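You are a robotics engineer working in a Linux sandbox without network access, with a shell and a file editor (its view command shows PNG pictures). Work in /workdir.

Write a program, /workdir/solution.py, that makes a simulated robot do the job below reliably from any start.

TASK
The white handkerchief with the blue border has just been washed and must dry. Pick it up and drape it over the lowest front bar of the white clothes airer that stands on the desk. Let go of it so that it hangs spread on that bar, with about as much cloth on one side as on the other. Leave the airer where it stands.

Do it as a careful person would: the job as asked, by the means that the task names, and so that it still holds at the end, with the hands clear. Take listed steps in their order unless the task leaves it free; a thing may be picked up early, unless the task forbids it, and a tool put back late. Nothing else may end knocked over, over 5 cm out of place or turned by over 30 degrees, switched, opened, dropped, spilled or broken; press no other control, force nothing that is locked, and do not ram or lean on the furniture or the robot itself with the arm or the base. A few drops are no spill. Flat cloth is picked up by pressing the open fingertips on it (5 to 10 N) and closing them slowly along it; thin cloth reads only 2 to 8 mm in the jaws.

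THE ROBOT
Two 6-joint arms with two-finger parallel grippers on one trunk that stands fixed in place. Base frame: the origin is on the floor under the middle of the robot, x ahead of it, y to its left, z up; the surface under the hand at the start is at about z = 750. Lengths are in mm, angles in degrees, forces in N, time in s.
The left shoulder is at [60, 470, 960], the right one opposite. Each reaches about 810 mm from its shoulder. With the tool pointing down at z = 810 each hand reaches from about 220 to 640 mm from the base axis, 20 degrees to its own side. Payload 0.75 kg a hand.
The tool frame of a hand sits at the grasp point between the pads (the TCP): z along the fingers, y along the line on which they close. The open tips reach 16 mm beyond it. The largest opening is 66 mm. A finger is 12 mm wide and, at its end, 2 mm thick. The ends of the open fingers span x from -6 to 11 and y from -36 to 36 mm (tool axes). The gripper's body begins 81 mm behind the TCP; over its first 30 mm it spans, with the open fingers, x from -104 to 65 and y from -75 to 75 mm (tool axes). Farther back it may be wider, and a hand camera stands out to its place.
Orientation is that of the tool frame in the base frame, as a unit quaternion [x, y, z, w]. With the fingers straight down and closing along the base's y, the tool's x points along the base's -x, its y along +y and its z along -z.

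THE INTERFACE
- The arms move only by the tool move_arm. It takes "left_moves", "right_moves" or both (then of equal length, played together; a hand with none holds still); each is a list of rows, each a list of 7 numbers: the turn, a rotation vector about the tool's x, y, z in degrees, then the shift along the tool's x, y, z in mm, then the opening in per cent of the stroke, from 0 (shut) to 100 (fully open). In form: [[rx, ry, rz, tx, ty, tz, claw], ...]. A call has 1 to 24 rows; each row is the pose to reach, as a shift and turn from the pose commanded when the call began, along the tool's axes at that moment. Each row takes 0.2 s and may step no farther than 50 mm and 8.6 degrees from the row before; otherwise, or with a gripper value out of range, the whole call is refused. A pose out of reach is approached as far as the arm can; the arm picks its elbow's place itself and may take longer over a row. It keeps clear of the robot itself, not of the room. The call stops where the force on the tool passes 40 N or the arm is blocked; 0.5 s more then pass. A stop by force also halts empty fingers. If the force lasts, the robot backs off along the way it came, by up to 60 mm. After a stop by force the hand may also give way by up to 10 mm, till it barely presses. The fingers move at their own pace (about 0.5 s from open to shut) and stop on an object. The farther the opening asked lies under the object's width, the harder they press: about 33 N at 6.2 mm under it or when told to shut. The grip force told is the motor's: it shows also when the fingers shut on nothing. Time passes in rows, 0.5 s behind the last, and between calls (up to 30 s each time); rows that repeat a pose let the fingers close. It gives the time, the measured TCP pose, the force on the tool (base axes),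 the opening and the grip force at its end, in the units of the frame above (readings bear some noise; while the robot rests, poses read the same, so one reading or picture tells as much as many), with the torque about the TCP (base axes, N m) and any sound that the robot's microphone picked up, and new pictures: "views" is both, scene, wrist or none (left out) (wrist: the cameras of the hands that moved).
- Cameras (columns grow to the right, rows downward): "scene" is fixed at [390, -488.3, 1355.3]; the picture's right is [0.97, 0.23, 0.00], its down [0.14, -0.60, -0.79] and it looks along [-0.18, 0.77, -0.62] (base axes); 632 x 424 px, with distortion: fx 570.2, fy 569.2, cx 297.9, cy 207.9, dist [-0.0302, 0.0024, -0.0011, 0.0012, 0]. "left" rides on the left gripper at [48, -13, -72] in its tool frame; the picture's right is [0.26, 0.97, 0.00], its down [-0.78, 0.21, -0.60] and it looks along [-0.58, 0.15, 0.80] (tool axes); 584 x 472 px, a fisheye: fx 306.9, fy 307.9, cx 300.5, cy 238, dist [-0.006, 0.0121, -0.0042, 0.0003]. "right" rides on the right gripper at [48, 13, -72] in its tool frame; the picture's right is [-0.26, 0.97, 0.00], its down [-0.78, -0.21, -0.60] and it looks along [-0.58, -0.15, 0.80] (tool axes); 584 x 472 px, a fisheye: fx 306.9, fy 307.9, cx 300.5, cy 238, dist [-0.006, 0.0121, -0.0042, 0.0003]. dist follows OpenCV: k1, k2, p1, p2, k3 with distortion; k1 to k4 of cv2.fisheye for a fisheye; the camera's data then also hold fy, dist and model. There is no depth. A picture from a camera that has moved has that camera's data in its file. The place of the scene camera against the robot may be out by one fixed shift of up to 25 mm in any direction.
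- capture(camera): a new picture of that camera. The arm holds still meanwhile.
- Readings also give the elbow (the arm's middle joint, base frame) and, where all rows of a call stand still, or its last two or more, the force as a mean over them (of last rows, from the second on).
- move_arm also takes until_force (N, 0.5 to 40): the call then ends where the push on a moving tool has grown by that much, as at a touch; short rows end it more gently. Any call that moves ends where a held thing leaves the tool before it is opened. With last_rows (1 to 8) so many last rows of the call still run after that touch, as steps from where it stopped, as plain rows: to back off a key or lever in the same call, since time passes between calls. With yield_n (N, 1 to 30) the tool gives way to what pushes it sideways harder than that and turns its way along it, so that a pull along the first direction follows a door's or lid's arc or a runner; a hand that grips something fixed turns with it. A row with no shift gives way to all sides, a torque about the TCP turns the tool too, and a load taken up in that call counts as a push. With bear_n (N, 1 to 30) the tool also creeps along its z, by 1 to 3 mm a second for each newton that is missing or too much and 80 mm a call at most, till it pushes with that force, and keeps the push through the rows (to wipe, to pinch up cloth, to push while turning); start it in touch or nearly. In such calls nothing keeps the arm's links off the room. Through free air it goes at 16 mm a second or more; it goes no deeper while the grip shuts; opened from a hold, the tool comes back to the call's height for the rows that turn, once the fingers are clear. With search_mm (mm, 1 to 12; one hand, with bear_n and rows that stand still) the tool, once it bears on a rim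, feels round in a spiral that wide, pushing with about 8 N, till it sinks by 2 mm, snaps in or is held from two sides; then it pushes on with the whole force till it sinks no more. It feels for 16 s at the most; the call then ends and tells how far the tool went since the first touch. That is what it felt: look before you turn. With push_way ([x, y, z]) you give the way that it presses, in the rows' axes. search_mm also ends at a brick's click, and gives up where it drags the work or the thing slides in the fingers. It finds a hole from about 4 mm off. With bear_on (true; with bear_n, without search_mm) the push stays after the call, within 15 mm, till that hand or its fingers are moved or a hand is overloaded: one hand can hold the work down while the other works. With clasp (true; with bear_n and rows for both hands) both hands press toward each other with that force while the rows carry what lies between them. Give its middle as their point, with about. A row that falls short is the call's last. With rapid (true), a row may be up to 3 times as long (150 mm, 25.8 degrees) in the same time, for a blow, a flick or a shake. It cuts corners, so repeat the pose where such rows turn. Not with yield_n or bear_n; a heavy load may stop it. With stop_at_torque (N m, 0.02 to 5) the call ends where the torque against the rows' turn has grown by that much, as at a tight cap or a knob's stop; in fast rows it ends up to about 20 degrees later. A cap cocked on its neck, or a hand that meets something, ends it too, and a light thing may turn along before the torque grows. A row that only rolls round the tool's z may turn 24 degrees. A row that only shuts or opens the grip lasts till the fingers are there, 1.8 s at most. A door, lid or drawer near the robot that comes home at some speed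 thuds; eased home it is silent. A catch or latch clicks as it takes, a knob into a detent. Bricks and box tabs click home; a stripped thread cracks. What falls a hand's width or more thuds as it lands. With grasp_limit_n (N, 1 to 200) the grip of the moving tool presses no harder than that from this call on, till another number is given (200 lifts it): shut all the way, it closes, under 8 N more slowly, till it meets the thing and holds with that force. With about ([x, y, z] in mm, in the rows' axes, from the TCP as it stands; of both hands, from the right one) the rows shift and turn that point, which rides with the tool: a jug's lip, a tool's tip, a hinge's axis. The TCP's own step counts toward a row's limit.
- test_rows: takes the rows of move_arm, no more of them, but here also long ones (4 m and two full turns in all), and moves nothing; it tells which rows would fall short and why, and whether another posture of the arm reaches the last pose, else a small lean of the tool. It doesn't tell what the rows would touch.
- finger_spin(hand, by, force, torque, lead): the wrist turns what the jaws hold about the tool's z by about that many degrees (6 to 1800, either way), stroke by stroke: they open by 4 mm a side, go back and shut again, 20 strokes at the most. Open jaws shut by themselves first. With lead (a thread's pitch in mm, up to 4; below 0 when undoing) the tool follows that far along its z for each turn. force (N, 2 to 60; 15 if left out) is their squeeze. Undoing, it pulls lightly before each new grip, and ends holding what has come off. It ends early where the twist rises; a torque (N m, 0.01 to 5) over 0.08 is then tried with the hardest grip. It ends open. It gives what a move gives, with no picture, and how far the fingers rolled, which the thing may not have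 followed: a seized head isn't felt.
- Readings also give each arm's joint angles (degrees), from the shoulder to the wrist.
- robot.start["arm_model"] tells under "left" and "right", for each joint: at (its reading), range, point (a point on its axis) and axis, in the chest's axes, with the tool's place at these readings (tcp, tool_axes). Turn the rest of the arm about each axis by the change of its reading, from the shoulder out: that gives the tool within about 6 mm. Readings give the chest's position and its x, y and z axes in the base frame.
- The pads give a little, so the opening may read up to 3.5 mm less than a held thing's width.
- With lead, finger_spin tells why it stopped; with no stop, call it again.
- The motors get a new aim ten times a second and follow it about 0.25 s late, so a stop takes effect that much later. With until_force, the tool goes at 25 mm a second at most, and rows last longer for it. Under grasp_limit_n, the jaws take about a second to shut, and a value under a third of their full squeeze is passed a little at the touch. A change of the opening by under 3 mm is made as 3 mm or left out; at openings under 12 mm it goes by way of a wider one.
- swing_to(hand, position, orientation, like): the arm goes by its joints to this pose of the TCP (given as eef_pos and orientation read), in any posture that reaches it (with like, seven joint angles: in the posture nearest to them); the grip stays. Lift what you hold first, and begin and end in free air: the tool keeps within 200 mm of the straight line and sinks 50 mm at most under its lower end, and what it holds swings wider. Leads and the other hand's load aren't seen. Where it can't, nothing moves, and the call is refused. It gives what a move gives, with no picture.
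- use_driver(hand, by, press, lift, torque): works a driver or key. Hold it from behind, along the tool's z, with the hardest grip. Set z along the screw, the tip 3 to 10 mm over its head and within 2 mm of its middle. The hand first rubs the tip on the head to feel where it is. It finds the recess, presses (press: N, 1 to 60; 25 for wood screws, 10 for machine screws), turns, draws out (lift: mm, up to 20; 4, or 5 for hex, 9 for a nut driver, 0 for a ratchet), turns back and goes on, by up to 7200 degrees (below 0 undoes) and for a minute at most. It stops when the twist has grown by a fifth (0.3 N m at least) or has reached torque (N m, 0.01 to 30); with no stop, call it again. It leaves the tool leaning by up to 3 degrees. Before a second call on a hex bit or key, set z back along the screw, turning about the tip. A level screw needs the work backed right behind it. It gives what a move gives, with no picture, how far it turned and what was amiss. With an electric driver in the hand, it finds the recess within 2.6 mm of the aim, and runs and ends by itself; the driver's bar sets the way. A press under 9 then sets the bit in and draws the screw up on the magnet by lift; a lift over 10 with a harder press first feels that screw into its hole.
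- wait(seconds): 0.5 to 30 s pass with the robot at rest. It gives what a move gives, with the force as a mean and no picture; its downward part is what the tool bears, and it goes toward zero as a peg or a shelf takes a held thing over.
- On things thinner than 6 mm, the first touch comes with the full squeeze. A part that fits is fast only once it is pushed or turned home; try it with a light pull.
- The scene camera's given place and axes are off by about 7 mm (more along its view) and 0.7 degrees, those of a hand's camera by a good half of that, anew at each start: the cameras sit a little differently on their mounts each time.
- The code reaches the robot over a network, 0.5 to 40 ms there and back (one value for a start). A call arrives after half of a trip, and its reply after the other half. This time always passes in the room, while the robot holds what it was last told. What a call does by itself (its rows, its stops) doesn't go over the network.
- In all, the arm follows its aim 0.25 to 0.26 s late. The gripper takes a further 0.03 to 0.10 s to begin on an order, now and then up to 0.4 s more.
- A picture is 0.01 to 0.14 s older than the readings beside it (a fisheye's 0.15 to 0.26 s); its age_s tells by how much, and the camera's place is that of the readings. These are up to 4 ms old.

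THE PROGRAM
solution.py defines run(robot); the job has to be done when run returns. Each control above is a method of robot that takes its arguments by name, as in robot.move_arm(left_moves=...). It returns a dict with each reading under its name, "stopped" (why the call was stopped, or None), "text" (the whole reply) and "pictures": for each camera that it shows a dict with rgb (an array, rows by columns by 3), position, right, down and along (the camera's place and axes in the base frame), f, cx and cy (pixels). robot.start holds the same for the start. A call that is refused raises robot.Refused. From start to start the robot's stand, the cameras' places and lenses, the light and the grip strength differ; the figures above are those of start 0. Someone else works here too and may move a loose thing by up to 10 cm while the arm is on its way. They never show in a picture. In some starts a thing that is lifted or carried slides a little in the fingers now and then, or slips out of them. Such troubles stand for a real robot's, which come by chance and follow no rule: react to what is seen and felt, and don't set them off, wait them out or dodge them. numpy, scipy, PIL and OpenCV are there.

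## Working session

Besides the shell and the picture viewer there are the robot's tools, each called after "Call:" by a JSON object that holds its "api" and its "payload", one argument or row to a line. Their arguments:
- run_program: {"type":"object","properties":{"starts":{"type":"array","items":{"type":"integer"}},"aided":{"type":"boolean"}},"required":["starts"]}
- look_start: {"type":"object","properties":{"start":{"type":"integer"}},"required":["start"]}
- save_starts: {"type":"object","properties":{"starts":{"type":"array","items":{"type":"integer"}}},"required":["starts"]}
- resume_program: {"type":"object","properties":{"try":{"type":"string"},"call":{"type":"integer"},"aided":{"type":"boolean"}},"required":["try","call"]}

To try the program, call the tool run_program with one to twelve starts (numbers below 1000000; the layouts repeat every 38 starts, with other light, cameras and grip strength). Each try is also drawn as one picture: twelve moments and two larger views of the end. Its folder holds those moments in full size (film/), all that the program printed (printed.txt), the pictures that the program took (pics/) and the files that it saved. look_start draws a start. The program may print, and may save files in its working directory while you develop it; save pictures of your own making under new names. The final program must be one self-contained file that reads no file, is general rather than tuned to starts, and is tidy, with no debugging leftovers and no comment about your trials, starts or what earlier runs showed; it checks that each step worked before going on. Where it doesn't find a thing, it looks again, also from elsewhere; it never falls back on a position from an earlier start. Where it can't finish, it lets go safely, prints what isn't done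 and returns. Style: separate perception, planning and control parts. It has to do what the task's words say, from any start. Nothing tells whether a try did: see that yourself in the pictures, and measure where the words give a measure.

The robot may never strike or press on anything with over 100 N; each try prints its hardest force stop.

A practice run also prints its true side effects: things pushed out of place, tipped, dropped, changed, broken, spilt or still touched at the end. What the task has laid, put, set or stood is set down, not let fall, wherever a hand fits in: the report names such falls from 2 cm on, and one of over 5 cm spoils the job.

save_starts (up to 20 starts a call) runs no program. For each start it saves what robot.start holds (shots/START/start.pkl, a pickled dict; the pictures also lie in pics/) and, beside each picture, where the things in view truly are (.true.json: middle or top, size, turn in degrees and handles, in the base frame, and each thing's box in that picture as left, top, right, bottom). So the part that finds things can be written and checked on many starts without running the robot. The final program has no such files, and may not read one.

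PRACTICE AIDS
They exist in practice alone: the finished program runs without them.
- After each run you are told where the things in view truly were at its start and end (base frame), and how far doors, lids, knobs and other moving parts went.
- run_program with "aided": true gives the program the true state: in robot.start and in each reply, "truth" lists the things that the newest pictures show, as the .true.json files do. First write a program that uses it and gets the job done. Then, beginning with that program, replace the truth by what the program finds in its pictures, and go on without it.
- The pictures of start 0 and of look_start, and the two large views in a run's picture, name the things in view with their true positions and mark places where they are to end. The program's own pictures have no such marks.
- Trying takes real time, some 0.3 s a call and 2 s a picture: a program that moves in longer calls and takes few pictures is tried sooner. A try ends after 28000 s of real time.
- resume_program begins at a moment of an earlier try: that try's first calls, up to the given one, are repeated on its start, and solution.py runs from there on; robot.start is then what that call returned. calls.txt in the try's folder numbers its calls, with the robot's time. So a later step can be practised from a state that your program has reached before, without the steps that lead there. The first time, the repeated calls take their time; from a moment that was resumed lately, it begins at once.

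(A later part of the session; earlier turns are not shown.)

```bash
cd /workdir && cat parts/d_things.py parts/e_plan.py
```

```text
@dataclass
class Airer:
    """The lowest front bar: its middle, the heading across it, and half its length."""
    middle: np.ndarray
    heading: float
    half_length: float
    other_bars: np.ndarray

    def point(self, ahead, left, up):
        forward, leftward = heading_axes(self.heading)
        return self.middle + ahead * forward + left * leftward + up * UP

    def local(self, point):
        """A point as (ahead, left, up) from the bar's middle."""
        return (point - self.middle) @ np.transpose([*heading_axes(self.heading), UP])


def find_airer(survey):
    """The airer from a solved survey, or None if its lowest front bar is not well established."""
    if len(survey.bars) < 3:
        return None
    lowest = np.flatnonzero(survey.bars[:, 1] < survey.bars[:, 1].min() + 60.0)
    bar = lowest[survey.bars[lowest, 0].argmin()]
    streaks = [streak for streak, number in zip(survey.streaks, survey.bar_of) if number == bar]
    if survey.bars[bar, 0] > survey.bars[:, 0].min() + 30.0 or len(streaks) < 6:
        return None

    forward, leftward = heading_axes(survey.heading)
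    centre = survey.bars[bar, 0] * forward + survey.bars[bar, 1] * UP
    edges = np.arange(-800.0, 801.0, 10.0)
    sightings = np.zeros(len(edges) - 1)
    for streak in streaks:
        camera = survey.camera(streak.view)
        rays = streak.rays @ camera[:3, :3].T
        distance = np.linalg.norm(np.cross(centre - camera[:3, 3], leftward))
        along = camera[:3, 3] @ leftward + distance * (rays @ leftward) / np.hypot(rays @ forward, rays @ UP)
        sightings += np.histogram(along, edges)[0] > 0
    stretches = ndimage.label(ndimage.binary_closing(sightings >= 3, np.ones(3)))[0]
    if not stretches.any():
        return None
    cells = np.flatnonzero(stretches == np.bincount(stretches)[1:].argmax() + 1)
    right, left = edges[cells[0]], edges[cells[-1] + 1]
    others = np.delete(survey.bars, bar, axis=0) - survey.bars[bar]
    return Airer(centre + 0.5 * (left + right) * leftward, survey.heading, 0.5 * (left - right), others)


DESK_CELL = 2.0
DESK_CELLS = np.stack(np.meshgrid(np.arange(185.0, 720.0, DESK_CELL), np.arange(-500.0, 500.0, DESK_CELL),
                                  [DESK_Z + 1.0], indexing="ij"), axis=-1)[:, :, 0]


def look_at(points, view, survey):
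    """A view's colours at a grid of points, and which of the points it shows."""
    camera = survey.camera(view)
    rays = (points - camera[:3, 3]) @ camera[:3, :3]
    shown = view.sample(cv2.erode(view.lit, np.ones((3, 3), np.uint8)), rays) > 0
    return view.sample(view.rgb, rays).astype(float), shown


def warmth(colour):
    return (colour[..., 0] - colour[..., 2]) / (colour[..., 0] + colour[..., 2] + 1.0)


def classify(points, views, survey):
    """For a grid of points: is there no wood behind it in any view, is it white, is it shown at all."""
    wood, white, shown = np.zeros((3, *points.shape[:2]), bool)
    for view in views:
        desk, desk_shown = look_at(DESK_CELLS[::3, ::3], view, survey)
        if not desk_shown.any():
            continue
        colour, here = look_at(points, view, survey)
        coolness = np.percentile(warmth(desk[desk_shown]), 75) - warmth(colour)
        wood |= here & (coolness < 0.15)
        white |= here & (coolness > 0.15) & (coolness < 0.38)
        shown |= here
    return shown & ~wood, white & ~wood, shown


def cloth_region(views, survey):
    """The desk cells behind the largest mostly white patch, and the cells that are shown."""
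    covered, white, shown = classify(DESK_CELLS, views, survey)
    solid = cv2.morphologyEx(covered.astype(np.uint8), cv2.MORPH_OPEN, np.ones((15, 15), np.uint8))
    patches, count = ndimage.label(solid)
    if not count:
        return np.zeros_like(shown), shown
    merit = ndimage.sum(np.where(white, 1.0, -1.0), patches, np.arange(1, count + 1))
    patch = (patches == merit.argmax() + 1) & (merit.max() * DESK_CELL ** 2 > 2500.0)
    return ndimage.binary_dilation(patch, iterations=5, mask=covered), shown


def far_corner(region, shown, hand, heading):
    """The cloth's far corner on one hand's side, or None where it is not in plain sight."""
    if not region.any():
        return None
    forward, leftward = heading_axes(heading)
    cells = DESK_CELLS[region]
    corner = cells[np.argsort(cells @ (forward + SIDE[hand] * leftward))[-3:]].mean(axis=0)
    around = np.linalg.norm(DESK_CELLS - corner, axis=2) < 10.0
    return corner if shown[around].mean() > 0.9 else None


@dataclass
class Cloth:
    """The far edge of the square handkerchief, by the corner on each hand's side."""
    corners: dict

    @property
    def size(self):
        return np.linalg.norm(self.corners["left"] - self.corners["right"])

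    @property
    def heading(self):
        edge = self.corners["left"] - self.corners["right"]
        return np.arctan2(-edge[0], edge[1])


def find_cloth(views, survey):
    region, shown = cloth_region(views, survey)
    corners = {hand: far_corner(region, shown, hand, survey.heading) for hand in HANDS}
    if any(corner is None for corner in corners.values()):
        return None
    cloth = Cloth(corners)
    return cloth if cloth.size > 200.0 else None


def refine_cloth(cloth, views, survey):
    """Each corner from its own hand's close view; None if one is no longer about where it was."""
    corners = {}
    for view in views:
        corner = far_corner(*cloth_region([view], survey), view.hand, cloth.heading)
        if corner is None or np.linalg.norm(corner - cloth.corners[view.hand]) > 25.0:
            return None
        corners[view.hand] = corner
    return Cloth(corners)


# ------------------------------------------------------------------ planning

# The fingertips' edge that meets the desk, in the tool frame.
TIP = np.array([9.0, 0.0, 16.0])
# The hand's side outline from that edge: (up along the fingers, towards the camera mount).
HAND_OUTLINE = np.array([
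    (0, -2), (0, 15), (58, 36), (97, 41), (100, 51), (125, 54), (128, 74), (104, 117), (127, 127),
    (150, 79), (147, 51), (175, 51), (230, 41), (240, 9), (230, -21), (128, -21), (105, -26),
    (100, -53), (88, -57), (76, -46), (92, -19), (58, -18)], np.float32)
HAND_HALF_WIDTH = 75.0
BAR_RADIUS = 4.0

HEM_MARGIN = 28.0
SIDE_MARGIN = 34.0
DEEPEST_PINCH = -8.0
SLACK = 6.0

# Places of the fingertips for looking, as (x, z, tilt); all lie close to the robot.
BAR_LOOKS = [(290, 1130, 35), (310, 1190, 68), (290, 1010, 45), (290, 930, 55)]
MORE_BAR_LOOKS = [(270, 1150, 55), (270, 1070, 60), (270, 970, 40), (270, 1060, 25)]
CLOTH_LOOKS = [(265, 1035, 5), (270, 1100, 12), (280, 960, 20)]
LOOK_SPREAD = 130.0


def hand_pose(tip, tilt, heading=0.0):
    """The tool pose with its fingertips level at tip, the fingers tilted forward from straight down."""
    rotation = Rotation.from_euler("ZY", [heading, np.radians(180.0 - tilt)]).as_matrix()
    return make_pose(rotation, tip - rotation @ TIP)


def tip_of(pose):
    return pose[:3, 3] + pose[:3, :3] @ TIP


def look_poses(x, z, tilt):
    return {hand: hand_pose(np.array([x, SIDE[hand] * LOOK_SPREAD, z]), tilt) for hand in HANDS}


def clearance(airer, ahead, up, tilt):
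    """The gap between the bars and a hand whose tips are that far ahead of and above the lowest one."""
    sin, cos = np.sin(np.radians(tilt)), np.cos(np.radians(tilt))
    bars = np.vstack([(0.0, 0.0), airer.other_bars]) - (ahead, up)
    in_hand = bars @ np.array([[-sin, cos], [cos, sin]])
    return min(-cv2.pointPolygonTest(HAND_OUTLINE, tuple(map(float, bar)), True) for bar in in_hand) - BAR_RADIUS


@dataclass
class Pinch:
    """Where one hand pinches the cloth."""
    point: np.ndarray
    tilt: float
    heading: float

    def pose(self, back=0.0, up=0.0):
        """The hand drawn back along its fingers and raised."""
        pose = hand_pose(self.point + up * UP, self.tilt, self.heading)
        return make_pose(pose[:3, :3], pose[:3, 3] - back * pose[:3, 2])


def plan_pinches(cloth, airer):
    """Inside each far corner, no deeper under the bar than the hand fits, tilted as the bar demands."""
    forward, leftward = heading_axes(cloth.heading)
    points = {hand: cloth.corners[hand] - HEM_MARGIN * forward - SIDE[hand] * SIDE_MARGIN * leftward
              for hand in HANDS}
    pinches = {}
    for hand, point in points.items():
        point = point - max(airer.local(point)[0] - DEEPEST_PINCH, 0.0) * forward
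        ahead, _, up = airer.local(point)
        tilt = next((tilt for tilt in (15.0, 25.0, 35.0) if clearance(airer, ahead, up, tilt) > 45.0), 37.0)
        pinches[hand] = Pinch(point, tilt, cloth.heading)
    return pinches


def hem_margins(cloth, tips):
    """How much cloth lies beyond each hand's fingertips."""
    forward = heading_axes(cloth.heading)[0]
    return {hand: (cloth.corners[hand] - tips[hand]) @ forward for hand in HANDS}


def corridor(pull):
    """Stations (ahead, up, tilt) over the lowest bar and under the next, ending pull away from it."""
    return [(-85.0, -25.0, 35.0), (-78.0, 50.0, 38.0), (-42.0, 76.0, 42.0), (-6.0, 75.0, 45.0),
            (30.0, 50.0, 52.0), (58.0, 16.0, 38.0), (86.0, 0.0, 29.0), (pull - 5.0, -12.0, 29.0),
            (np.sqrt(pull ** 2 - 30.0 ** 2), -30.0, 26.0)]


def plan_drape(cloth, airer, tips):
    """Poses that draw half of the cloth over the bar, squared up and clear of the airer's legs."""
    half_span = 0.5 * (np.linalg.norm(tips["left"] - tips["right"]) - SLACK)
    room = airer.half_length - half_span - HAND_HALF_WIDTH - 25.0
    if room < 0.0:
        raise Setback("the bar is too short for both hands")
    middle = np.clip(airer.local(0.5 * (tips["left"] + tips["right"]))[1], -room, room)
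    paths = {}
    for hand, margin in hem_margins(cloth, tips).items():
        stations = corridor(0.5 * cloth.size - margin - BAR_RADIUS)
        if min(clearance(airer, *station) for station in stations) < 15.0:
            raise Setback("the hands do not fit between the bars")
        left = middle + SIDE[hand] * half_span
        paths[hand] = [hand_pose(airer.point(ahead, left, up), tilt, airer.heading) for ahead, up, tilt in stations]
    return [{hand: paths[hand][i] for hand in HANDS} for i in range(len(paths["left"]))]
```

```bash
cd /workdir && cat parts/f_control.py parts/g_job.py parts/z_debug.py
```

```text
# ------------------------------------------------------------------- control

OPEN, PINCH_OPENING, SHUT = 100.0, 60.0, 0.0
STROKE = 66.0
MAX_ROWS = 24
HELD_WIDTH = 0.8
PRESS_FORCE = 8.0
ARM_STIFFNESS = 0.8
INWARD_SLIDE = 15.0


class Arms:
    """Moves both hands to true poses, allowing for the joint offsets that the survey has found."""

    def __init__(self, robot):
        self.robot, self.reply = robot, robot.start
        self.chains = {hand: Chain(robot.start, hand) for hand in HANDS}
        self.survey = Survey(self.chains)
        self.aims = {hand: self._read_pose(hand) for hand in HANDS}
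        self.claws = {hand: min(OPEN, OPEN * self.width(hand) / STROKE) for hand in HANDS}
        self.trims = {hand: np.zeros(6) for hand in HANDS}

    def pose(self, hand):
        return self.chains[hand].correction(self._angles(hand), self.survey.offsets(hand))[0] @ self._read_pose(hand)

    def width(self, hand):
        return self.reply[hand + "_grip_width"]

    def lift_force(self, hand):
        return self.reply[hand + "_force"][2]

    def holds(self, hand):
        return self.width(hand) > HELD_WIDTH

    def move(self, *waypoints, step=30.0, claw=None, rest=0):
        """Take the hands through waypoints ({hand: pose}), step mm a row, and reach the opening claw on the way."""
        self._play(self._plan_rows(waypoints, step, claw, rest))

    def look(self, *waypoints, step=30.0, claw=None):
        """Move, come to rest and return both hand cameras' views."""
        self._play(self._plan_rows(waypoints, step, claw, 2), views="wrist")
        return [View(hand, self.reply["pictures"][hand], self._angles(hand)) for hand in HANDS]

    def grip(self, claw, rows):
        """Change the opening evenly over so many rows and let the fingers finish."""
        claws = {hand: np.r_[np.linspace(self.claws[hand], claw, rows + 1)[1:], [claw] * 3] for hand in HANDS}
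        self._play({hand: [(self.aims[hand], value) for value in claws[hand]] for hand in HANDS})

    def trim(self, hand, change):
        """Add a turn and shift to this hand's later commands, against the joints' sag and friction."""
        self.trims[hand] = self.trims[hand] + change

    def drop_trims(self):
        self.trims = {hand: np.zeros(6) for hand in HANDS}

    def _angles(self, hand):
        return self.chains[hand].angles(self.reply[hand + "_joint angles"])

    def _read_pose(self, hand):
        rotation = Rotation.from_quat(self.reply[hand + "_orientation"]).as_matrix()
        return make_pose(rotation, self.reply[hand + "_eef_pos"])

    def _command(self, hand, pose):
        chain, offsets = self.chains[hand], self.survey.offsets(hand)
        angles = chain.inverse(pose, self._angles(hand) + offsets) - offsets
        return changed(np.linalg.inv(chain.correction(angles, offsets)[0]) @ pose, self.trims[hand])

    def _plan_rows(self, waypoints, step, claw, rest):
        poses = {hand: [self.aims[hand]] for hand in HANDS}
        for waypoint in waypoints:
            changes = {hand: pose_change(poses[hand][-1], self._command(hand, waypoint[hand])) for hand in HANDS}
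            count = int(np.ceil(max(max(np.linalg.norm(c[3:]) / step, np.degrees(np.linalg.norm(c[:3])) / 7.0, 1.0)
                                    for c in changes.values())))
            for hand in HANDS:
                start = poses[hand][-1]
                poses[hand] += [changed(start, changes[hand] * k / count) for k in range(1, count + 1)]
        rows = {}
        for hand in HANDS:
            claws = np.linspace(self.claws[hand], self.claws[hand] if claw is None else claw, len(poses[hand]))
            rows[hand] = list(zip(poses[hand], claws))[1:]
            rows[hand] += rows[hand][-1:] * rest
        return rows

    def _play(self, rows, **last_call):
        total = len(rows["left"])
        for first in range(0, total, MAX_ROWS):
            chunk = {hand: rows[hand][first:first + MAX_ROWS] for hand in HANDS}
            arguments = {hand + "_moves": [self._row(hand, *row) for row in chunk[hand]] for hand in HANDS}
            try:
                self.reply = self.robot.move_arm(**arguments, **(last_call if first + MAX_ROWS >= total else {}))
            except self.robot.Refused as refusal:
                raise Setback(f"a move was refused: {refusal}") from refusal
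            if self.reply["stopped"]:
                self.aims = {hand: self._read_pose(hand) for hand in HANDS}
                raise Setback(f"a move was stopped: {self.reply['stopped']}")
            for hand in HANDS:
                self.aims[hand], self.claws[hand] = chunk[hand][-1]

    def _row(self, hand, pose, claw):
        relative = np.linalg.inv(self.aims[hand]) @ pose
        turn = Rotation.from_matrix(relative[:3, :3]).as_rotvec(degrees=True)
        return [float(value) for value in (*turn, *relative[:3, 3], claw)]


def poses_at(pinches, back=0.0, up=0.0):
    return {hand: pinch.pose(back, up) for hand, pinch in pinches.items()}


def check_arrived(arms, poses):
    for hand, pose in poses.items():
        if np.linalg.norm(tip_of(arms.pose(hand)) - tip_of(pose)) > 25.0:
            raise Setback(f"the {hand} hand fell short of its place")


def check_held(arms):
    for hand in HANDS:
        if not arms.holds(hand):
            raise Setback(f"the {hand} hand does not hold the handkerchief")


def press_on_cloth(arms, pinches):
    """Set the open fingertips on the cloth, level and with PRESS_FORCE."""
    hover = poses_at(pinches, up=14.0)
    arms.move(poses_at(pinches, up=35.0), hover, step=8.0, rest=1)
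    check_arrived(arms, hover)
    free_force = {hand: arms.lift_force(hand) for hand in HANDS}
    for hand in HANDS:
        arms.trim(hand, pose_change(arms.pose(hand), hover[hand]))
    debug(arms, 'hover', hover)

    depths = dict.fromkeys(HANDS, 6.0)
    for _ in range(6):
        targets = {hand: pinches[hand].pose(up=-depths[hand]) for hand in HANDS}
        arms.move(targets, step=2.5, rest=1)
        debug(arms, 'press', targets)
        settled = True
        for hand in HANDS:
            missing = PRESS_FORCE - (arms.lift_force(hand) - free_force[hand])
            lean = np.arcsin(arms.pose(hand)[2, 1])
            if missing > 1.5:
                depths[hand] = min(depths[hand] + min(missing, PRESS_FORCE) / ARM_STIFFNESS, 35.0)
            if abs(lean) > np.radians(0.4):
                arms.trim(hand, np.r_[-lean * heading_axes(pinches[hand].heading)[0], 0.0, 0.0, 0.0])
            settled &= missing <= 1.5 and abs(lean) <= np.radians(0.4)
        if settled:
            break
    return targets


def pinch_cloth(arms, pinches):
    """Pinch with both hands and lift a little. Returns where the fingertips took hold."""
    pressed = press_on_cloth(arms, pinches)
    inward = {hand: -SIDE[hand] * INWARD_SLIDE * heading_axes(pinches[hand].heading)[1] for hand in HANDS}
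    arms.move({hand: shifted(pressed[hand], inward[hand]) for hand in HANDS},
              step=INWARD_SLIDE / 8.5, claw=SHUT, rest=3)
    debug(arms, 'shut')
    tips = {hand: tip_of(arms.pose(hand)) for hand in HANDS}
    arms.drop_trims()
    pinches = {hand: Pinch(tips[hand], pinches[hand].tilt, pinches[hand].heading) for hand in HANDS}
    arms.move(poses_at(pinches, back=15.0, up=25.0), step=8.0, rest=1)
    debug(arms, 'lifted')
    check_held(arms)
    return tips


# ------------------------------------------------------------------- the job

def survey_airer(arms):
    """Draw the hands back to the robot and look at the airer until its lowest front bar is found."""
    nearest = BAR_LOOKS[0][0]
    arms.move({hand: changed(arms.pose(hand), np.r_[0, 0, 0, min(nearest - arms.pose(hand)[0, 3], 0.0), 0, 0])
               for hand in HANDS}, claw=OPEN)
    for looks in (BAR_LOOKS, MORE_BAR_LOOKS):
        for look in looks + CLOTH_LOOKS[:1]:
            views = arms.look(look_poses(*look))
            arms.survey.add(views)
        arms.survey.solve()
        if find_airer(arms.survey):
            return views
    raise Setback("the airer's lowest front bar was not found")


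def run(robot):
    arms = Arms(robot)
    views = survey_airer(arms)
    airer = find_airer(arms.survey)
    cloth = find_cloth(views, arms.survey)
    for back in (150.0, 65.0):
        pinches = plan_pinches(cloth, airer)
        views = arms.look(poses_at(pinches, back=back), step=20.0, claw=PINCH_OPENING)
        arms.survey.add(views)
        arms.survey.refine()
        airer = find_airer(arms.survey)
        cloth = refine_cloth(cloth, views, arms.survey)
    pinches = plan_pinches(cloth, airer)
    note('airer', airer.middle.round(), np.degrees(airer.heading).round(1), airer.half_length, 'cloth', cloth.corners, cloth.size, pinches)
    tips = pinch_cloth(arms, pinches)
    note('margins', hem_margins(cloth, tips), tips)
    path = plan_drape(cloth, airer, tips)
    for part in (path[:2], path[2:5], path[5:]):
        arms.move(*part, step=11.0)
        debug(arms, 'carry', part[-1])
        check_held(arms)
        check_arrived(arms, part[-1])
    arms.grip(PINCH_OPENING, 2)
    arms.move(*path[-2:0:-1], step=14.0)
    debug(arms, 'back', path[1])
    for look in CLOTH_LOOKS[::-1]:
        views = arms.look(look_poses(*look), claw=OPEN)
        KEEP.append((views, arms.reply))
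    import pickle
    pickle.dump(dict(errors=arms.survey.errors, heading=arms.survey.heading, airer=vars(airer), cloth=vars(cloth), start=robot.start, replies=[k[1] for k in KEEP]), open('end.pkl', 'wb'))


LOG = open('log.txt', 'w'); KEEP = []
np.set_printoptions(linewidth=200, suppress=True, precision=1)
def note(*a): print(*a, file=LOG, flush=True)
def debug(arms, tag, targets=None):
    for h in HANDS:
        p = arms.pose(h)
        e = pose_change(targets[h], p) * np.r_[[57.3] * 3, 1, 1, 1] if targets else ''
        note(tag, h[0], arms.reply['time'], 'tip', tip_of(p), 'lean %.1f' % np.degrees(np.arcsin(p[2, 1])), e, 'F', arms.reply[h + '_force'], 'w', arms.width(h))
    for t in arms.reply.get('truth', []):
        if 'handk' in t['name']: note('    truth', t['own_corners'])
```

```bash
cd /workdir && ls runs | tail -20; for s in 9 10 12; do echo == $s; cat runs/017_start$s/log.txt; done; ls runs/017_start9 runs/017_start9/film
```

```text
015_start12
015_start13
015_start15
015_start16
015_start17
015_start18
015_start19
015_start6
015_start8
015_start9
016_start10
016_start14
016_start17
016_start9
017_start10
017_start11
017_start12
017_start13
017_start15
017_start9
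== 9
airer [446. -47. 874.] -0.2 265.0 cloth {'left': array([430.3, 165.3, 751. ]), 'right': array([ 452.3, -147.3,  751. ])} 313.4396982586036 {'left': Pinch(point=array([404.8, 129.5, 751. ]), tilt=37.0, heading=np.float64(0.07024669840031168)), 'right': Pinch(point=array([ 422. , -115.4,  751. ]), tilt=37.0, heading=np.float64(0.07024669840031168))}
hover l 22.9 tip [405.2 130.7 769.6] lean 0.3 [ 0.3 -0.2  0.1  0.3  1.1  4.6] F [-8.7, 8.6, 6.7] w 39.0
hover r 22.9 tip [ 422.1 -116.3  770.2] lean -0.1 [-0.  -0.5  0.  -0.  -0.9  5.2] F [-7.0, -9.6, 6.9] w 39.1
press l 25.9 tip [408.9 127.2 752.4] lean -0.2 [-0.1 -0.9  0.1  3.9 -2.2  7.3] F [-7.1, 9.9, 14.9] w 39.2
press r 25.9 tip [ 426.  -112.3  753.2] lean 0.1 [ 0.2 -0.8  0.4  3.8  3.   8.2] F [-9.4, -11.2, 13.2] w 39.4
press l 26.8 tip [409.  126.9 752.4] lean -0.3 [-0.2 -0.9  0.1  4.  -2.4  7.3] F [-7.6, 9.0, 14.3] w 39.2
press r 26.8 tip [ 427.  -111.2  753.3] lean 0.1 [ 0.1 -1.   0.6  4.7  4.2 10.4] F [-9.2, -10.5, 16.0] w 39.4
shut l 29.7 tip [412.3 112.1 752.5] lean -0.9  F [-6.1, 12.0, 12.2] w 2.2
shut r 29.7 tip [429.4 -98.9 753.1] lean 0.9  F [-5.2, -12.0, 12.3] w 0.0
lifted l 31.9 tip [404.5 114.8 777.2] lean 0.9  F [5.9, -10.1, -10.5] w 2.2
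lifted r 31.9 tip [ 421.2 -102.   778.5] lean -1.0  F [8.5, 10.2, -8.9] w 0.0
== 10
airer [391. -84. 872.] 0.1 255.0 cloth {'left': array([369. , 111.3, 751. ]), 'right': array([ 396.3, -188. ,  751. ])} 300.5787011009854 {'left': Pinch(point=array([344.2,  74.9, 751. ]), tilt=37.0, heading=np.float64(0.09106149360485648)), 'right': Pinch(point=array([ 365.4, -156.7,  751. ]), tilt=37.0, heading=np.float64(0.09106149360485648))}
hover l 22.1 tip [342.8  75.6 770.2] lean -0.3 [-0.2 -0.3  0.1 -1.5  0.7  5.2] F [-6.5, 12.2, 5.7] w 39.3
hover r 22.1 tip [ 365.8 -156.6  769.6] lean 0.1 [ 0.1 -0.3 -0.2  0.4  0.   4.6] F [-5.9, -7.5, 6.9] w 39.3
press l 25.1 tip [346.2  72.2 750.7] lean -0.2 [-0.1 -0.5 -0.2  1.8 -2.6  5.6] F [-7.1, 13.3, 12.6] w 39.6
press r 25.1 tip [ 367.6 -154.4  749.4] lean 0.4 [ 0.4 -0.4  0.2  2.1  2.2  4.4] F [-6.4, -6.8, 11.9] w 39.6
press l 26.2 tip [346.6  72.  750.7] lean -0.2 [-0.1 -0.5 -0.2  2.2 -2.9  5.6] F [-6.1, 11.3, 11.7] w 39.6
press r 26.2 tip [ 369.2 -152.9  749.4] lean 0.4 [ 0.5 -0.8  0.7  3.6  3.6  8.1] F [-6.1, -6.2, 14.3] w 39.6
press l 27.4 tip [347.5  71.4 750.6] lean -0.2 [-0.2 -0.8 -0.3  3.  -3.5  8. ] F [-7.2, 12.8, 13.6] w 39.6
press r 27.4 tip [ 370.3 -152.3  749.2] lean 0.2 [ 0.2 -0.9  0.5  4.6  4.3  7.9] F [-7.0, -9.6, 16.0] w 39.6
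shut l 30.3 tip [352.7  56.8 750.6] lean -0.7  F [-2.8, 13.1, 12.5] w 3.0
shut r 30.3 tip [ 371.1 -139.5  749.1] lean 0.2  F [-3.0, -10.4, 14.3] w 1.8
lifted l 32.5 tip [343.4  60.8 774.5] lean 1.6  F [2.8, -4.2, -9.5] w 1.8
lifted r 32.5 tip [ 362.6 -142.7  776.9] lean -0.9  F [6.2, 8.2, -10.2] w 1.8
margins {'left': np.float64(21.14347717779881), 'right': np.float64(20.73327647875867)} {'left': array([352.7,  56.8, 750.6]), 'right': array([ 371.1, -139.5,  749.1])}
carry l 36.0 tip [311.8  58.5 907.3] lean 1.7 [  1.7   0.7   0.5  -0.6   3.9 -14.4] F [0.8, 3.4, -9.8] w 1.8
carry r 36.0 tip [ 313.3 -139.9  910.5] lean -1.3 [ -1.3   0.2  -0.2   0.4  -2.5 -11.3] F [1.2, 0.6, -8.4] w 1.8
carry l 39.0 tip [418.8  51.8 929.1] lean -0.8 [-0.8  0.2 -0.  -1.7 -2.3  7.3] F [-0.1, -4.1, 4.5] w 1.8
carry r 39.0 tip [ 419.7 -135.2  928.4] lean 0.5 [ 0.5 -0.2 -0.  -1.3  1.4  6.6] F [-1.7, -0.9, 4.7] w 1.8
carry l 42.6 tip [509.3  53.2 844.2] lean -0.3 [-0.3  0.1  0.1 -2.8 -1.2  2.5] F [-17.3, 20.5, -0.3] w 1.8
carry r 42.6 tip [ 510.9 -135.1  844.7] lean 0.2 [ 0.2 -0.3  0.2 -2.1  1.5  3. ] F [-13.6, -11.6, -0.4] w 1.8
back l 49.8 tip [314.4  54.9 912.2] lean 1.1 [ 1.1  0.2  0.5  1.8  0.4 -9.6] F [5.2, -15.5, -3.0] w 39.9
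back r 49.8 tip [ 314.5 -137.2  915.4] lean -1.0 [-1.  -0.3 -0.1  1.5  0.1 -6.4] F [6.2, 13.9, -3.4] w 39.9
== 12
airer [449. -69. 872.] 0.2 290.0 cloth {'left': array([430.3, 163.3, 751. ]), 'right': array([ 454.3, -141.3,  751. ])} 305.6105001104802 {'left': Pinch(point=array([405.1, 127.2, 751. ]), tilt=37.0, heading=np.float64(0.07861227734655911)), 'right': Pinch(point=array([ 423.7, -109.6,  751. ]), tilt=37.0, heading=np.float64(0.07861227734655911))}
hover l 22.7 tip [404.  126.8 768.8] lean -0.2 [-0.2  0.1  0.4 -1.1 -0.4  3.8] F [-6.2, 8.4, 6.4] w 39.2
hover r 22.7 tip [ 423.  -109.5  769. ] lean 0.2 [ 0.2  0.2 -0.1 -0.7  0.   4. ] F [-8.3, -9.8, 5.7] w 39.2
press l 25.5 tip [408.5 124.7 752.6] lean -0.1 [-0.1 -0.7 -0.7  3.2 -2.5  7.5] F [-7.0, 8.5, 12.8] w 39.4
press r 25.5 tip [ 426.2 -109.1  751. ] lean -0.1 [-0.  -0.7 -0.   2.2  0.5  5.9] F [-8.7, -8.7, 11.0] w 39.3
press l 26.6 tip [409.8 123.7 752.6] lean -0.3 [-0.2 -0.9 -0.9  4.4 -3.4  9.5] F [-8.7, 9.3, 15.4] w 39.4
press r 26.6 tip [ 428.  -106.9  750.9] lean -0.1 [-0.  -1.   0.4  3.9  2.7  9.2] F [-7.9, -10.7, 13.6] w 39.4
shut l 29.6 tip [413.4 111.2 752.5] lean -0.7  F [-4.3, 11.6, 12.0] w 2.0
shut r 29.6 tip [429.5 -93.6 750.8] lean 0.5  F [-6.6, -12.8, 12.0] w 1.8
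lifted l 31.7 tip [403.2 113.4 777.5] lean 0.7  F [7.4, -9.9, -9.4] w 2.0
lifted r 31.7 tip [420.7 -95.6 776.2] lean -0.9  F [7.9, 11.0, -9.1] w 1.8
margins {'left': np.float64(21.003145122934534), 'right': np.float64(20.994565616676528)} {'left': array([413.4, 111.2, 752.5]), 'right': array([429.5, -93.6, 750.8])}
carry l 35.3 tip [369.7 111.7 907.3] lean 1.3 [  1.3   1.    0.2  -0.6   2.9 -14.2] F [0.7, -0.3, -9.1] w 2.0
carry r 35.3 tip [370.7 -94.7 908.7] lean -1.7 [ -1.7   0.7  -0.1  -0.3  -3.1 -12.9] F [0.2, -0.9, -9.7] w 1.8
carry l 38.5 tip [476.2 108.5 923.9] lean -0.1 [-0.1  0.2  0.2 -2.3 -0.1  2.4] F [-3.9, 4.2, 2.7] w 2.0
carry r 38.5 tip [479.2 -89.  929.4] lean 0.7 [ 0.7 -0.2  0.2 -0.1  1.5  7.8] F [0.4, 1.2, 4.7] w 1.8
carry l 42.0 tip [571.3 107.9 843.7] lean -0.3 [-0.3  0.3  0.3 -1.5 -1.   2.1] F [-18.9, 15.4, -0.9] w 2.0
carry r 42.0 tip [571.9 -88.7 844.1] lean 0.3 [ 0.3 -0.1  0.1 -1.7  1.6  2.6] F [-21.6, -19.6, -1.5] w 1.8
back l 49.2 tip [371.7 109.4 912.5] lean 1.1 [ 1.1  0.3  0.2  1.2  0.7 -9. ] F [7.6, -13.7, -2.3] w 40.0
back r 49.2 tip [373.9 -92.8 912.7] lean -1.2 [-1.2 -0.1 -0.3  2.6 -1.4 -8.8] F [8.5, 15.5, -1.8] w 39.8
runs/017_start9:
calls.txt
film
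film.png
log.txt
pics
printed.txt
solution.py

runs/017_start9/film:
00_0s.png
01_6s.png
02_6s.png
03_13s.png
04_13s.png
05_20s.png
06_20s.png
07_26s.png
08_26s.png
09_32s.png
10_32s.png
11_32s.png
```

```bash
cd /workdir && cat runs/017_start9/calls.txt | cut -c1-260; cat geo.py | head -40
```

```text
1 1.4 s move_arm
2 3.5 s move_arm
3 5.8 s move_arm
4 8.2 s move_arm
5 10.0 s move_arm
6 12.8 s move_arm
7 17.3 s move_arm
8 19.8 s move_arm
9 22.9 s move_arm
10 25.9 s move_arm
11 26.8 s move_arm
12 29.7 s move_arm
13 31.9 s move_arm
import numpy as np, cv2, pickle, json
def load(s): return pickle.load(open(f'shots/{s}/start.pkl','rb'))
def truth(s):
    th={}
    for c in ['scene','left','right']:
        for t in json.load(open(f'shots/{s}/pics/000_{c}.true.json'))['things']: th[t['name']]=t
    return th
def offs(s): return np.array(truth(s)['white handkerchief']['centre'])-np.array([292,1,750.])
def loadpic(path):
    p=json.load(open(path.replace('.png','.json')))
    for k in ['position','right','down','along','dist']: p[k]=np.array(p[k],float)
    p['rgb']=cv2.imread(path)[:,:,::-1].copy()
    return p
def Rm(p): return np.array([p['right'],p['down'],p['along']])
def K(p): return np.array([[p['f'],0,p['cx']],[0,p['fy'],p['cy']],[0,0,1]])
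def project(p,X):
    X=np.atleast_2d(X).astype(float); c=(X-p['position'])@Rm(p).T
    d=p['dist']
    if p['model']=='fisheye':
        r=np.hypot(c[:,0],c[:,1])+1e-9; th=np.arctan2(r,c[:,2])
        td=th*(1+d[0]*th**2+d[1]*th**4+d[2]*th**6+d[3]*th**8)
        x=c[:,0]/r*td;y=c[:,1]/r*td
    else:
        z=np.where(c[:,2]>1,c[:,2],np.nan)
        a=c[:,0]/z;b=c[:,1]/z;r2=a*a+b*b
        r2=np.where(r2<1.5,r2,np.nan)
        k=1+d[0]*r2+d[1]*r2**2+d[4]*r2**3
        x=a*k+2*d[2]*a*b+d[3]*(r2+2*a*a); y=b*k+d[2]*(r2+2*b*b)+2*d[3]*a*b
    return np.c_[x*p['f']+p['cx'],y*p['fy']+p['cy']]
def rays(p,uv):
    uv=np.atleast_2d(uv).astype(float)
    if p['model']=='fisheye':
        x=(uv[:,0]-p['cx'])/p['f'];y=(uv[:,1]-p['cy'])/p['fy'];td=np.hypot(x,y)+1e-9;th=td.copy();d=p['dist']
        for _ in range(8): th=td/(1+d[0]*th**2+d[1]*th**4+d[2]*th**6+d[3]*th**8)
        c=np.c_[x/td*np.sin(th),y/td*np.sin(th),np.cos(th)]
    else:
        n=cv2.undistortPoints(uv.reshape(-1,1,2),K(p),p['dist']).reshape(-1,2)
        c=np.c_[n,np.ones(len(n))];c/=np.linalg.norm(c,axis=1,keepdims=True)
    return c@Rm(p)
def onplane(p,uv,z):
```

```bash
cd /workdir && python3 -c "
from PIL import Image
a=[Image.open(f'runs/017_start9/film/{n}.png') for n in ['07_26s','08_26s','09_32s','11_32s']]
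print([i.size for i in a])
w,h=a[0].size
M=Image.new('RGB',(2*w,2*h))
for k,i in enumerate(a): M.paste(i.resize((w,h)),((k%2)*w,(k//2)*h))
M.save('tmp/m.png')"; ls runs/017_start9/pics
```

```text
[(640, 400), (640, 400), (640, 400), (640, 400)]
000_left.json
000_left.png
000_right.json
000_right.png
000_scene.json
000_scene.png
002_left.json
002_left.png
002_right.json
002_right.png
003_left.json
003_left.png
003_right.json
003_right.png
005_left.json
005_left.png
005_right.json
005_right.png
006_left.json
006_left.png
006_right.json
006_right.png
007_left.json
007_left.png
007_right.json
007_right.png
009_left.json
009_left.png
009_right.json
009_right.png
010_left.json
010_left.png
010_right.json
010_right.png
```

View /workdir/tmp/m.png

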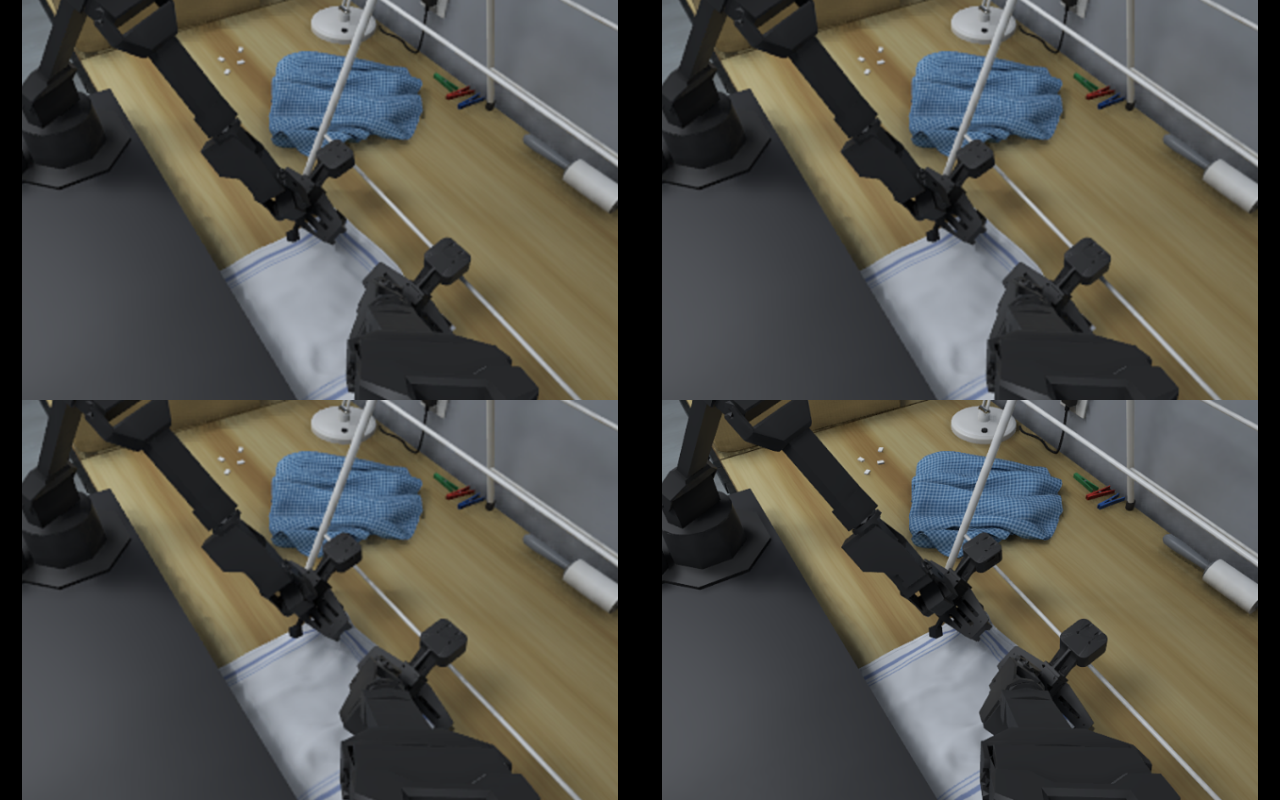

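```bash
cd /workdir && ls runs; grep -l bear_n runs/*/solution.py; for d in runs/00[4-9]* runs/01[0-4]*; do echo "== $d"; head -c 700 $d/printed.txt; echo; done 2>/dev/null | cut -c1-200 | head -120
```

```text
002_start1
004_start13
005_start36
006_start14
007_start14
008_start14
009_start0
009_start1
009_start14
009_start2
009_start3
009_start4
009_start5
009_start7
010_start14
011_start14
012_start14
013_start14
015_start10
015_start11
015_start12
015_start13
015_start15
015_start16
015_start17
015_start18
015_start19
015_start6
015_start8
015_start9
016_start10
016_start14
016_start17
016_start9
017_start10
017_start11
017_start12
017_start13
017_start15
017_start9
runs/007_start14/solution.py
== runs/004_start13

== runs/005_start36

== runs/006_start14
 left t 0.0 cmd [ 270.  108. 1078.] err [0. 0. 0.] rerr [0. 0. 0.] F [0.0, -0.6, 0.5] w 66.1 q [60, 13, 0, 70, 0, 98, 60] 
 right t 0.0 cmd [ 359. -214. 1043.] err [0. 0. 0.] rerr [0. 0. 0.] F [-0.6, 0.1, -0.6] w 66.1 q [40, 7, 0, 84, 0, 89, 40] 
 left t 1.4 cmd [ 280.  110. 1000.] err [ 0.3 -0.8  5.7] rerr [-0.3 -0.1 -0.1] F [1.4, -4.3, 6.3] w 66.1 q [58, 13, 0, 84, 0, 83, 58] 
 right t 1.4 cmd [ 280. -200. 1000.] err [ 1.9  1.1 -5.2] rerr [-0.9  0.6  0. ] F [10.3, 12.6, 2.3] w 66.1 q [51, 0, 0, 102, 0, 79, 51] 
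time: 1.4
left_eef_pos: [280.3, 109.2, 1005.7]
left_orientation: [0.001, 1.0, -0.003, 0.001]
left_force: [1.4, -4.3, 6.3]
left_moment: [0.32, 0.1, 0.04]
left_grip_width: 66.1
left_g
== runs/007_start14
 left t 0.0 cmd [ 270.  108. 1078.] err [0. 0. 0.] rerr [0. 0. 0.] F [0.0, -0.6, 0.5] w 66.1 q [60, 13, 0, 70, 0, 98, 60] 
 right t 0.0 cmd [ 359. -214. 1043.] err [0. 0. 0.] rerr [0. 0. 0.] F [-0.6, 0.1, -0.6] w 66.1 q [40, 7, 0, 84, 0, 89, 40] 
 left t 1.8 cmd [312.  88. 908.] err [-1.  -1.6  7.9] rerr [-1.1  0.2  0.5] F [0.6, -1.6, 6.1] w 39.9 q [70, 17, 0, 103, -41, 54, 94] 
 right t 1.8 cmd [ 331. -162.  908.] err [2.4 1.  9.1] rerr [ 0.8 -0.2 -0.5] F [0.5, 2.1, 6.0] w 39.9 q [63, 8, 0, 117, -44, 47, 92] 
 left t 3.9 cmd [410.  88. 787.] err [-3.7  0.2  3.5] rerr [-0.1  0.2 -0. ] F [-7.8, 10.7, 6.0] w 39.9 q [59, 38, 0, 96, -51, 38, 98] 
 right t 3.9 cmd [ 429. -162.  787.] err [-1.8 -0
== runs/008_start14
 left t 0.0 cmd [ 270.  108. 1078.] err [0. 0. 0.] rerr [0. 0. 0.] F [0.0, -0.6, 0.5] w 66.1 q [60, 13, 0, 70, 0, 98, 60] 
 right t 0.0 cmd [ 359. -214. 1043.] err [0. 0. 0.] rerr [0. 0. 0.] F [-0.6, 0.1, -0.6] w 66.1 q [40, 7, 0, 84, 0, 89, 40] 
 left t 1.8 cmd [308.  86. 908.] err [-1.1 -1.2  7.3] rerr [-1.2  0.2  0.6] F [0.6, -1.8, 6.1] w 39.9 q [71, 17, 0, 103, -41, 54, 94] 
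 right t 1.8 cmd [ 319. -162.  908.] err [2.6 0.5 8.9] rerr [ 0.8 -0.4 -0.6] F [0.3, 2.0, 5.9] w 39.9 q [64, 7, 0, 118, -45, 48, 94] 
 left t 3.9 cmd [406.  86. 787.] err [-3.4  0.7  3.2] rerr [-0.1  0.3  0.1] F [-7.7, 11.7, 6.6] w 39.9 q [59, 37, 0, 96, -51, 39, 98] 
 right t 3.9 cmd [ 417. -162.  787.] err [-1.5 -1
== runs/009_start0
 left t 2.2 cmd [ 270.  100. 1040.] err [-0.3  1.3  1.8] rerr [ 0.  -0.6 -0.2] F [-7.8, 14.7, -8.6] w 65.9 q [61, 13, 0, 77, 0, 90, 60] 
 right t 2.2 cmd [ 270. -160. 1040.] err [ 1.9  2.  -6. ] rerr [-0.9  0.6 -0.1] F [11.6, 13.9, 4.2] w 65.9 q [56, 4, 0, 90, 0, 87, 56] 
 left t 4.1 cmd [ 290.  100. 1060.] err [ 0.5 -2.6 -7.9] rerr [1.6 0.1 0.3] F [5.3, -16.5, 5.8] w 65.9 q [73, 7, 0, 89, -35, 76, 79] 
 right t 4.1 cmd [ 290. -160. 1060.] err [ 0.8  1.7 -5.1] rerr [-1.   0.3 -0.2] F [6.3, 13.8, 3.7] w 65.9 q [70, -4, 0, 102, -34, 72, 77] 
 left t 5.7 cmd [270. 100. 960.] err [1.3 0.3 6.4] rerr [-0.3 -0.6  0.5] F [1.4, -3.4, 7.2] w 65.9 q [76, 9, 0, 104, -39, 63, 93] 
 right t 5.7 cmd [ 270.
== runs/009_start1
 left t 1.4 cmd [ 270.  100. 1040.] err [ 2.7 -0.8 -6.6] rerr [ 0.9  0.3 -0.1] F [11.3, -16.9, 6.3] w 65.9 q [60, 14, 0, 76, 0, 90, 60] 
 right t 1.4 cmd [ 270. -160. 1040.] err [ 1.6  2.7 -5.3] rerr [-0.6  0.5 -0.1] F [8.7, 10.9, 2.8] w 65.9 q [56, 4, 0, 90, 0, 87, 56] 
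 left t 3.3 cmd [ 290.  100. 1060.] err [ 0.  -2.3 -5.6] rerr [0.7 0.4 0.2] F [5.3, -16.7, 4.6] w 65.9 q [73, 7, 0, 90, -34, 76, 79] 
 right t 3.3 cmd [ 290. -160. 1060.] err [-0.2  1.7 -4.6] rerr [-0.8  0.4 -0. ] F [4.8, 11.4, 3.7] w 65.9 q [70, -4, 0, 102, -34, 72, 77] 
 left t 4.9 cmd [270. 100. 960.] err [1.5 0.1 8.6] rerr [-1.  -0.3  0.3] F [0.7, -2.2, 7.0] w 65.9 q [75, 8, 0, 104, -39, 62, 93] 
 right t 4.9 cmd [ 270. 
== runs/009_start14
 left t 1.6 cmd [ 270.  100. 1040.] err [1.2 1.1 5.7] rerr [-0.5 -0.3 -0.1] F [2.5, -2.9, 7.2] w 66.1 q [60, 13, 0, 76, 0, 91, 60] 
 right t 1.6 cmd [ 270. -160. 1040.] err [ 1.4  1.5 -7.5] rerr [-1.3  0.6 -0.1] F [10.5, 14.9, 4.5] w 66.1 q [56, 4, 0, 90, 0, 87, 56] 
 left t 3.5 cmd [ 290.  100. 1060.] err [ 0.4 -3.2 -8.1] rerr [1.3 0.7 0.2] F [6.4, -18.8, 4.5] w 66.1 q [73, 7, 0, 89, -34, 76, 78] 
 right t 3.5 cmd [ 290. -160. 1060.] err [ 0.   2.5 -6.4] rerr [-0.9  0.3  0.1] F [4.9, 11.9, 2.1] w 66.1 q [70, -4, 0, 102, -34, 72, 78] 
 left t 5.1 cmd [270. 100. 960.] err [0.5 0.3 9.5] rerr [-0.7 -0.   0.3] F [0.2, -2.6, 6.7] w 66.1 q [75, 8, 0, 104, -38, 63, 92] 
 right t 5.1 cmd [ 270. -160
== runs/009_start2
 left t 1.6 cmd [ 270.  100. 1040.] err [ 3.2 -1.8 -7.1] rerr [0.7 0.1 0.1] F [9.7, -15.4, 3.4] w 65.9 q [60, 14, 0, 76, 0, 90, 60] 
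 right t 1.6 cmd [ 270. -160. 1040.] err [ 3.   0.9 -5.4] rerr [-0.6  0.3  0.2] F [8.9, 11.9, 5.6] w 65.9 q [56, 4, 0, 90, 0, 87, 55] 
 left t 3.5 cmd [ 290.  100. 1060.] err [ 0.4 -1.6 -4.6] rerr [0.9 0.2 0.1] F [4.9, -16.8, 5.6] w 65.9 q [73, 7, 0, 89, -34, 76, 79] 
 right t 3.5 cmd [ 290. -160. 1060.] err [-0.7  2.8 -4.6] rerr [-0.9  0.6 -0.1] F [5.9, 14.7, 4.2] w 65.9 q [70, -4, 0, 102, -34, 73, 77] 
 left t 5.0 cmd [270. 100. 960.] err [1.8 0.8 7.3] rerr [-0.9 -0.4  0.1] F [1.9, -2.3, 6.5] w 65.9 q [75, 9, 0, 104, -39, 62, 93] 
 right t 5.0 cmd [ 270. -160
== runs/009_start3
 left t 1.6 cmd [ 270.  100. 1040.] err [  1.6  -0.8 -10.8] rerr [1.5 0.8 0.2] F [2.9, -5.2, -3.7] w 66.0 q [60, 14, 0, 77, 0, 90, 60] 
 right t 1.6 cmd [ 270. -160. 1040.] err [ 2.4  0.9 -8.1] rerr [-0.6  0.3 -0.2] F [9.2, 13.4, 3.0] w 66.0 q [56, 4, 0, 91, 0, 86, 56] 
 left t 3.5 cmd [ 290.  100. 1060.] err [-0.6 -2.8 -7.2] rerr [1.2 0.6 0.1] F [5.9, -16.4, 4.2] w 66.0 q [73, 7, 0, 89, -34, 76, 79] 
 right t 3.5 cmd [ 290. -160. 1060.] err [ 0.3  0.6 -4.7] rerr [-1.   0.4 -0.3] F [6.4, 13.5, 4.5] w 66.0 q [70, -4, 0, 102, -34, 72, 77] 
 left t 5.0 cmd [270. 100. 960.] err [-1.  -2.4  7.4] rerr [-0.7 -0.3  0.4] F [0.3, -1.2, 5.8] w 66.0 q [76, 9, 0, 104, -39, 63, 93] 
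 right t 5.0 cmd [ 270
== runs/009_start4
 left t 1.6 cmd [ 270.  100. 1040.] err [ 1.6 -1.7 -6.9] rerr [1.1 0.5 0.2] F [11.2, -16.7, 6.0] w 66.0 q [60, 14, 0, 76, 0, 91, 60] 
 right t 1.6 cmd [ 270. -160. 1040.] err [-0.2  0.7  7.3] rerr [ 0.3 -0.3  0. ] F [1.9, 1.5, 7.8] w 66.0 q [56, 3, 0, 89, 0, 88, 56] 
 left t 3.5 cmd [ 290.  100. 1060.] err [-0.2 -2.3 -6.5] rerr [0.9 0.1 0.2] F [4.9, -16.7, 5.0] w 66.0 q [73, 7, 0, 90, -35, 76, 79] 
 right t 3.5 cmd [ 290. -160. 1060.] err [ 0.   2.1 -4.5] rerr [-1.1  0.1 -0.2] F [5.4, 15.0, 4.8] w 66.0 q [70, -4, 0, 102, -35, 73, 78] 
 left t 5.1 cmd [270. 100. 960.] err [ 0.7 -1.4  6.9] rerr [-0.6 -0.6  0.3] F [0.9, -2.3, 6.6] w 66.0 q [76, 9, 0, 104, -39, 63, 93] 
 right t 5.1 cmd [ 270. -
== runs/009_start5
 left t 1.6 cmd [ 270.  100. 1040.] err [ 0.2 -1.2 -8.3] rerr [ 1.1  0.5 -0.1] F [8.7, -18.1, 5.6] w 66.0 q [61, 14, 0, 77, 0, 90, 60] 
 right t 1.6 cmd [ 270. -160. 1040.] err [ 1.3  0.9 -5.2] rerr [-1.   0.5 -0. ] F [9.1, 12.4, 4.7] w 66.0 q [56, 4, 0, 90, 0, 87, 56] 
 left t 3.5 cmd [ 290.  100. 1060.] err [ 0.5 -1.7 -7.9] rerr [1.  0.3 0.2] F [5.1, -16.9, 3.1] w 66.0 q [73, 7, 0, 90, -34, 76, 79] 
 right t 3.5 cmd [ 290. -160. 1060.] err [-0.5  1.5 -4.6] rerr [-0.9  0.2 -0.2] F [4.9, 13.6, 4.1] w 66.0 q [70, -4, 0, 102, -34, 72, 78] 
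 left t 5.1 cmd [270. 100. 960.] err [0.9 0.  7.3] rerr [-1.  -0.4  0.3] F [1.3, -0.9, 6.2] w 66.0 q [76, 9, 0, 104, -39, 62, 93] 
 right t 5.1 cmd [ 270. -
== runs/009_start7
 left t 1.6 cmd [ 270.  100. 1040.] err [ 1.6 -1.4 -6.8] rerr [0.7 0.3 0.2] F [10.1, -17.4, 4.9] w 65.9 q [60, 14, 0, 77, 0, 90, 60] 
 right t 1.6 cmd [ 270. -160. 1040.] err [ 0.7  0.9 -5.1] rerr [-1.1  0.3  0.2] F [9.3, 13.8, 4.4] w 65.9 q [56, 4, 0, 90, 0, 87, 56] 
 left t 3.5 cmd [ 290.  100. 1060.] err [ 0.5 -2.  -6.9] rerr [1.1 0.2 0.1] F [5.3, -17.1, 3.7] w 65.9 q [73, 7, 0, 90, -34, 76, 79] 
 right t 3.5 cmd [ 290. -160. 1060.] err [ 0.3  1.4 -4.3] rerr [-0.8  0.4 -0.1] F [5.1, 13.6, 5.2] w 65.9 q [70, -4, 0, 102, -34, 72, 77] 
 left t 5.0 cmd [270. 100. 960.] err [ 0.4 -0.7  7.2] rerr [-0.6 -0.5  0. ] F [1.0, -2.7, 6.4] w 65.9 q [76, 9, 0, 104, -39, 63, 93] 
 right t 5.0 cmd [ 270. 
== runs/010_start14

== runs/011_start14

== runs/012_start14

== runs/013_start14
```

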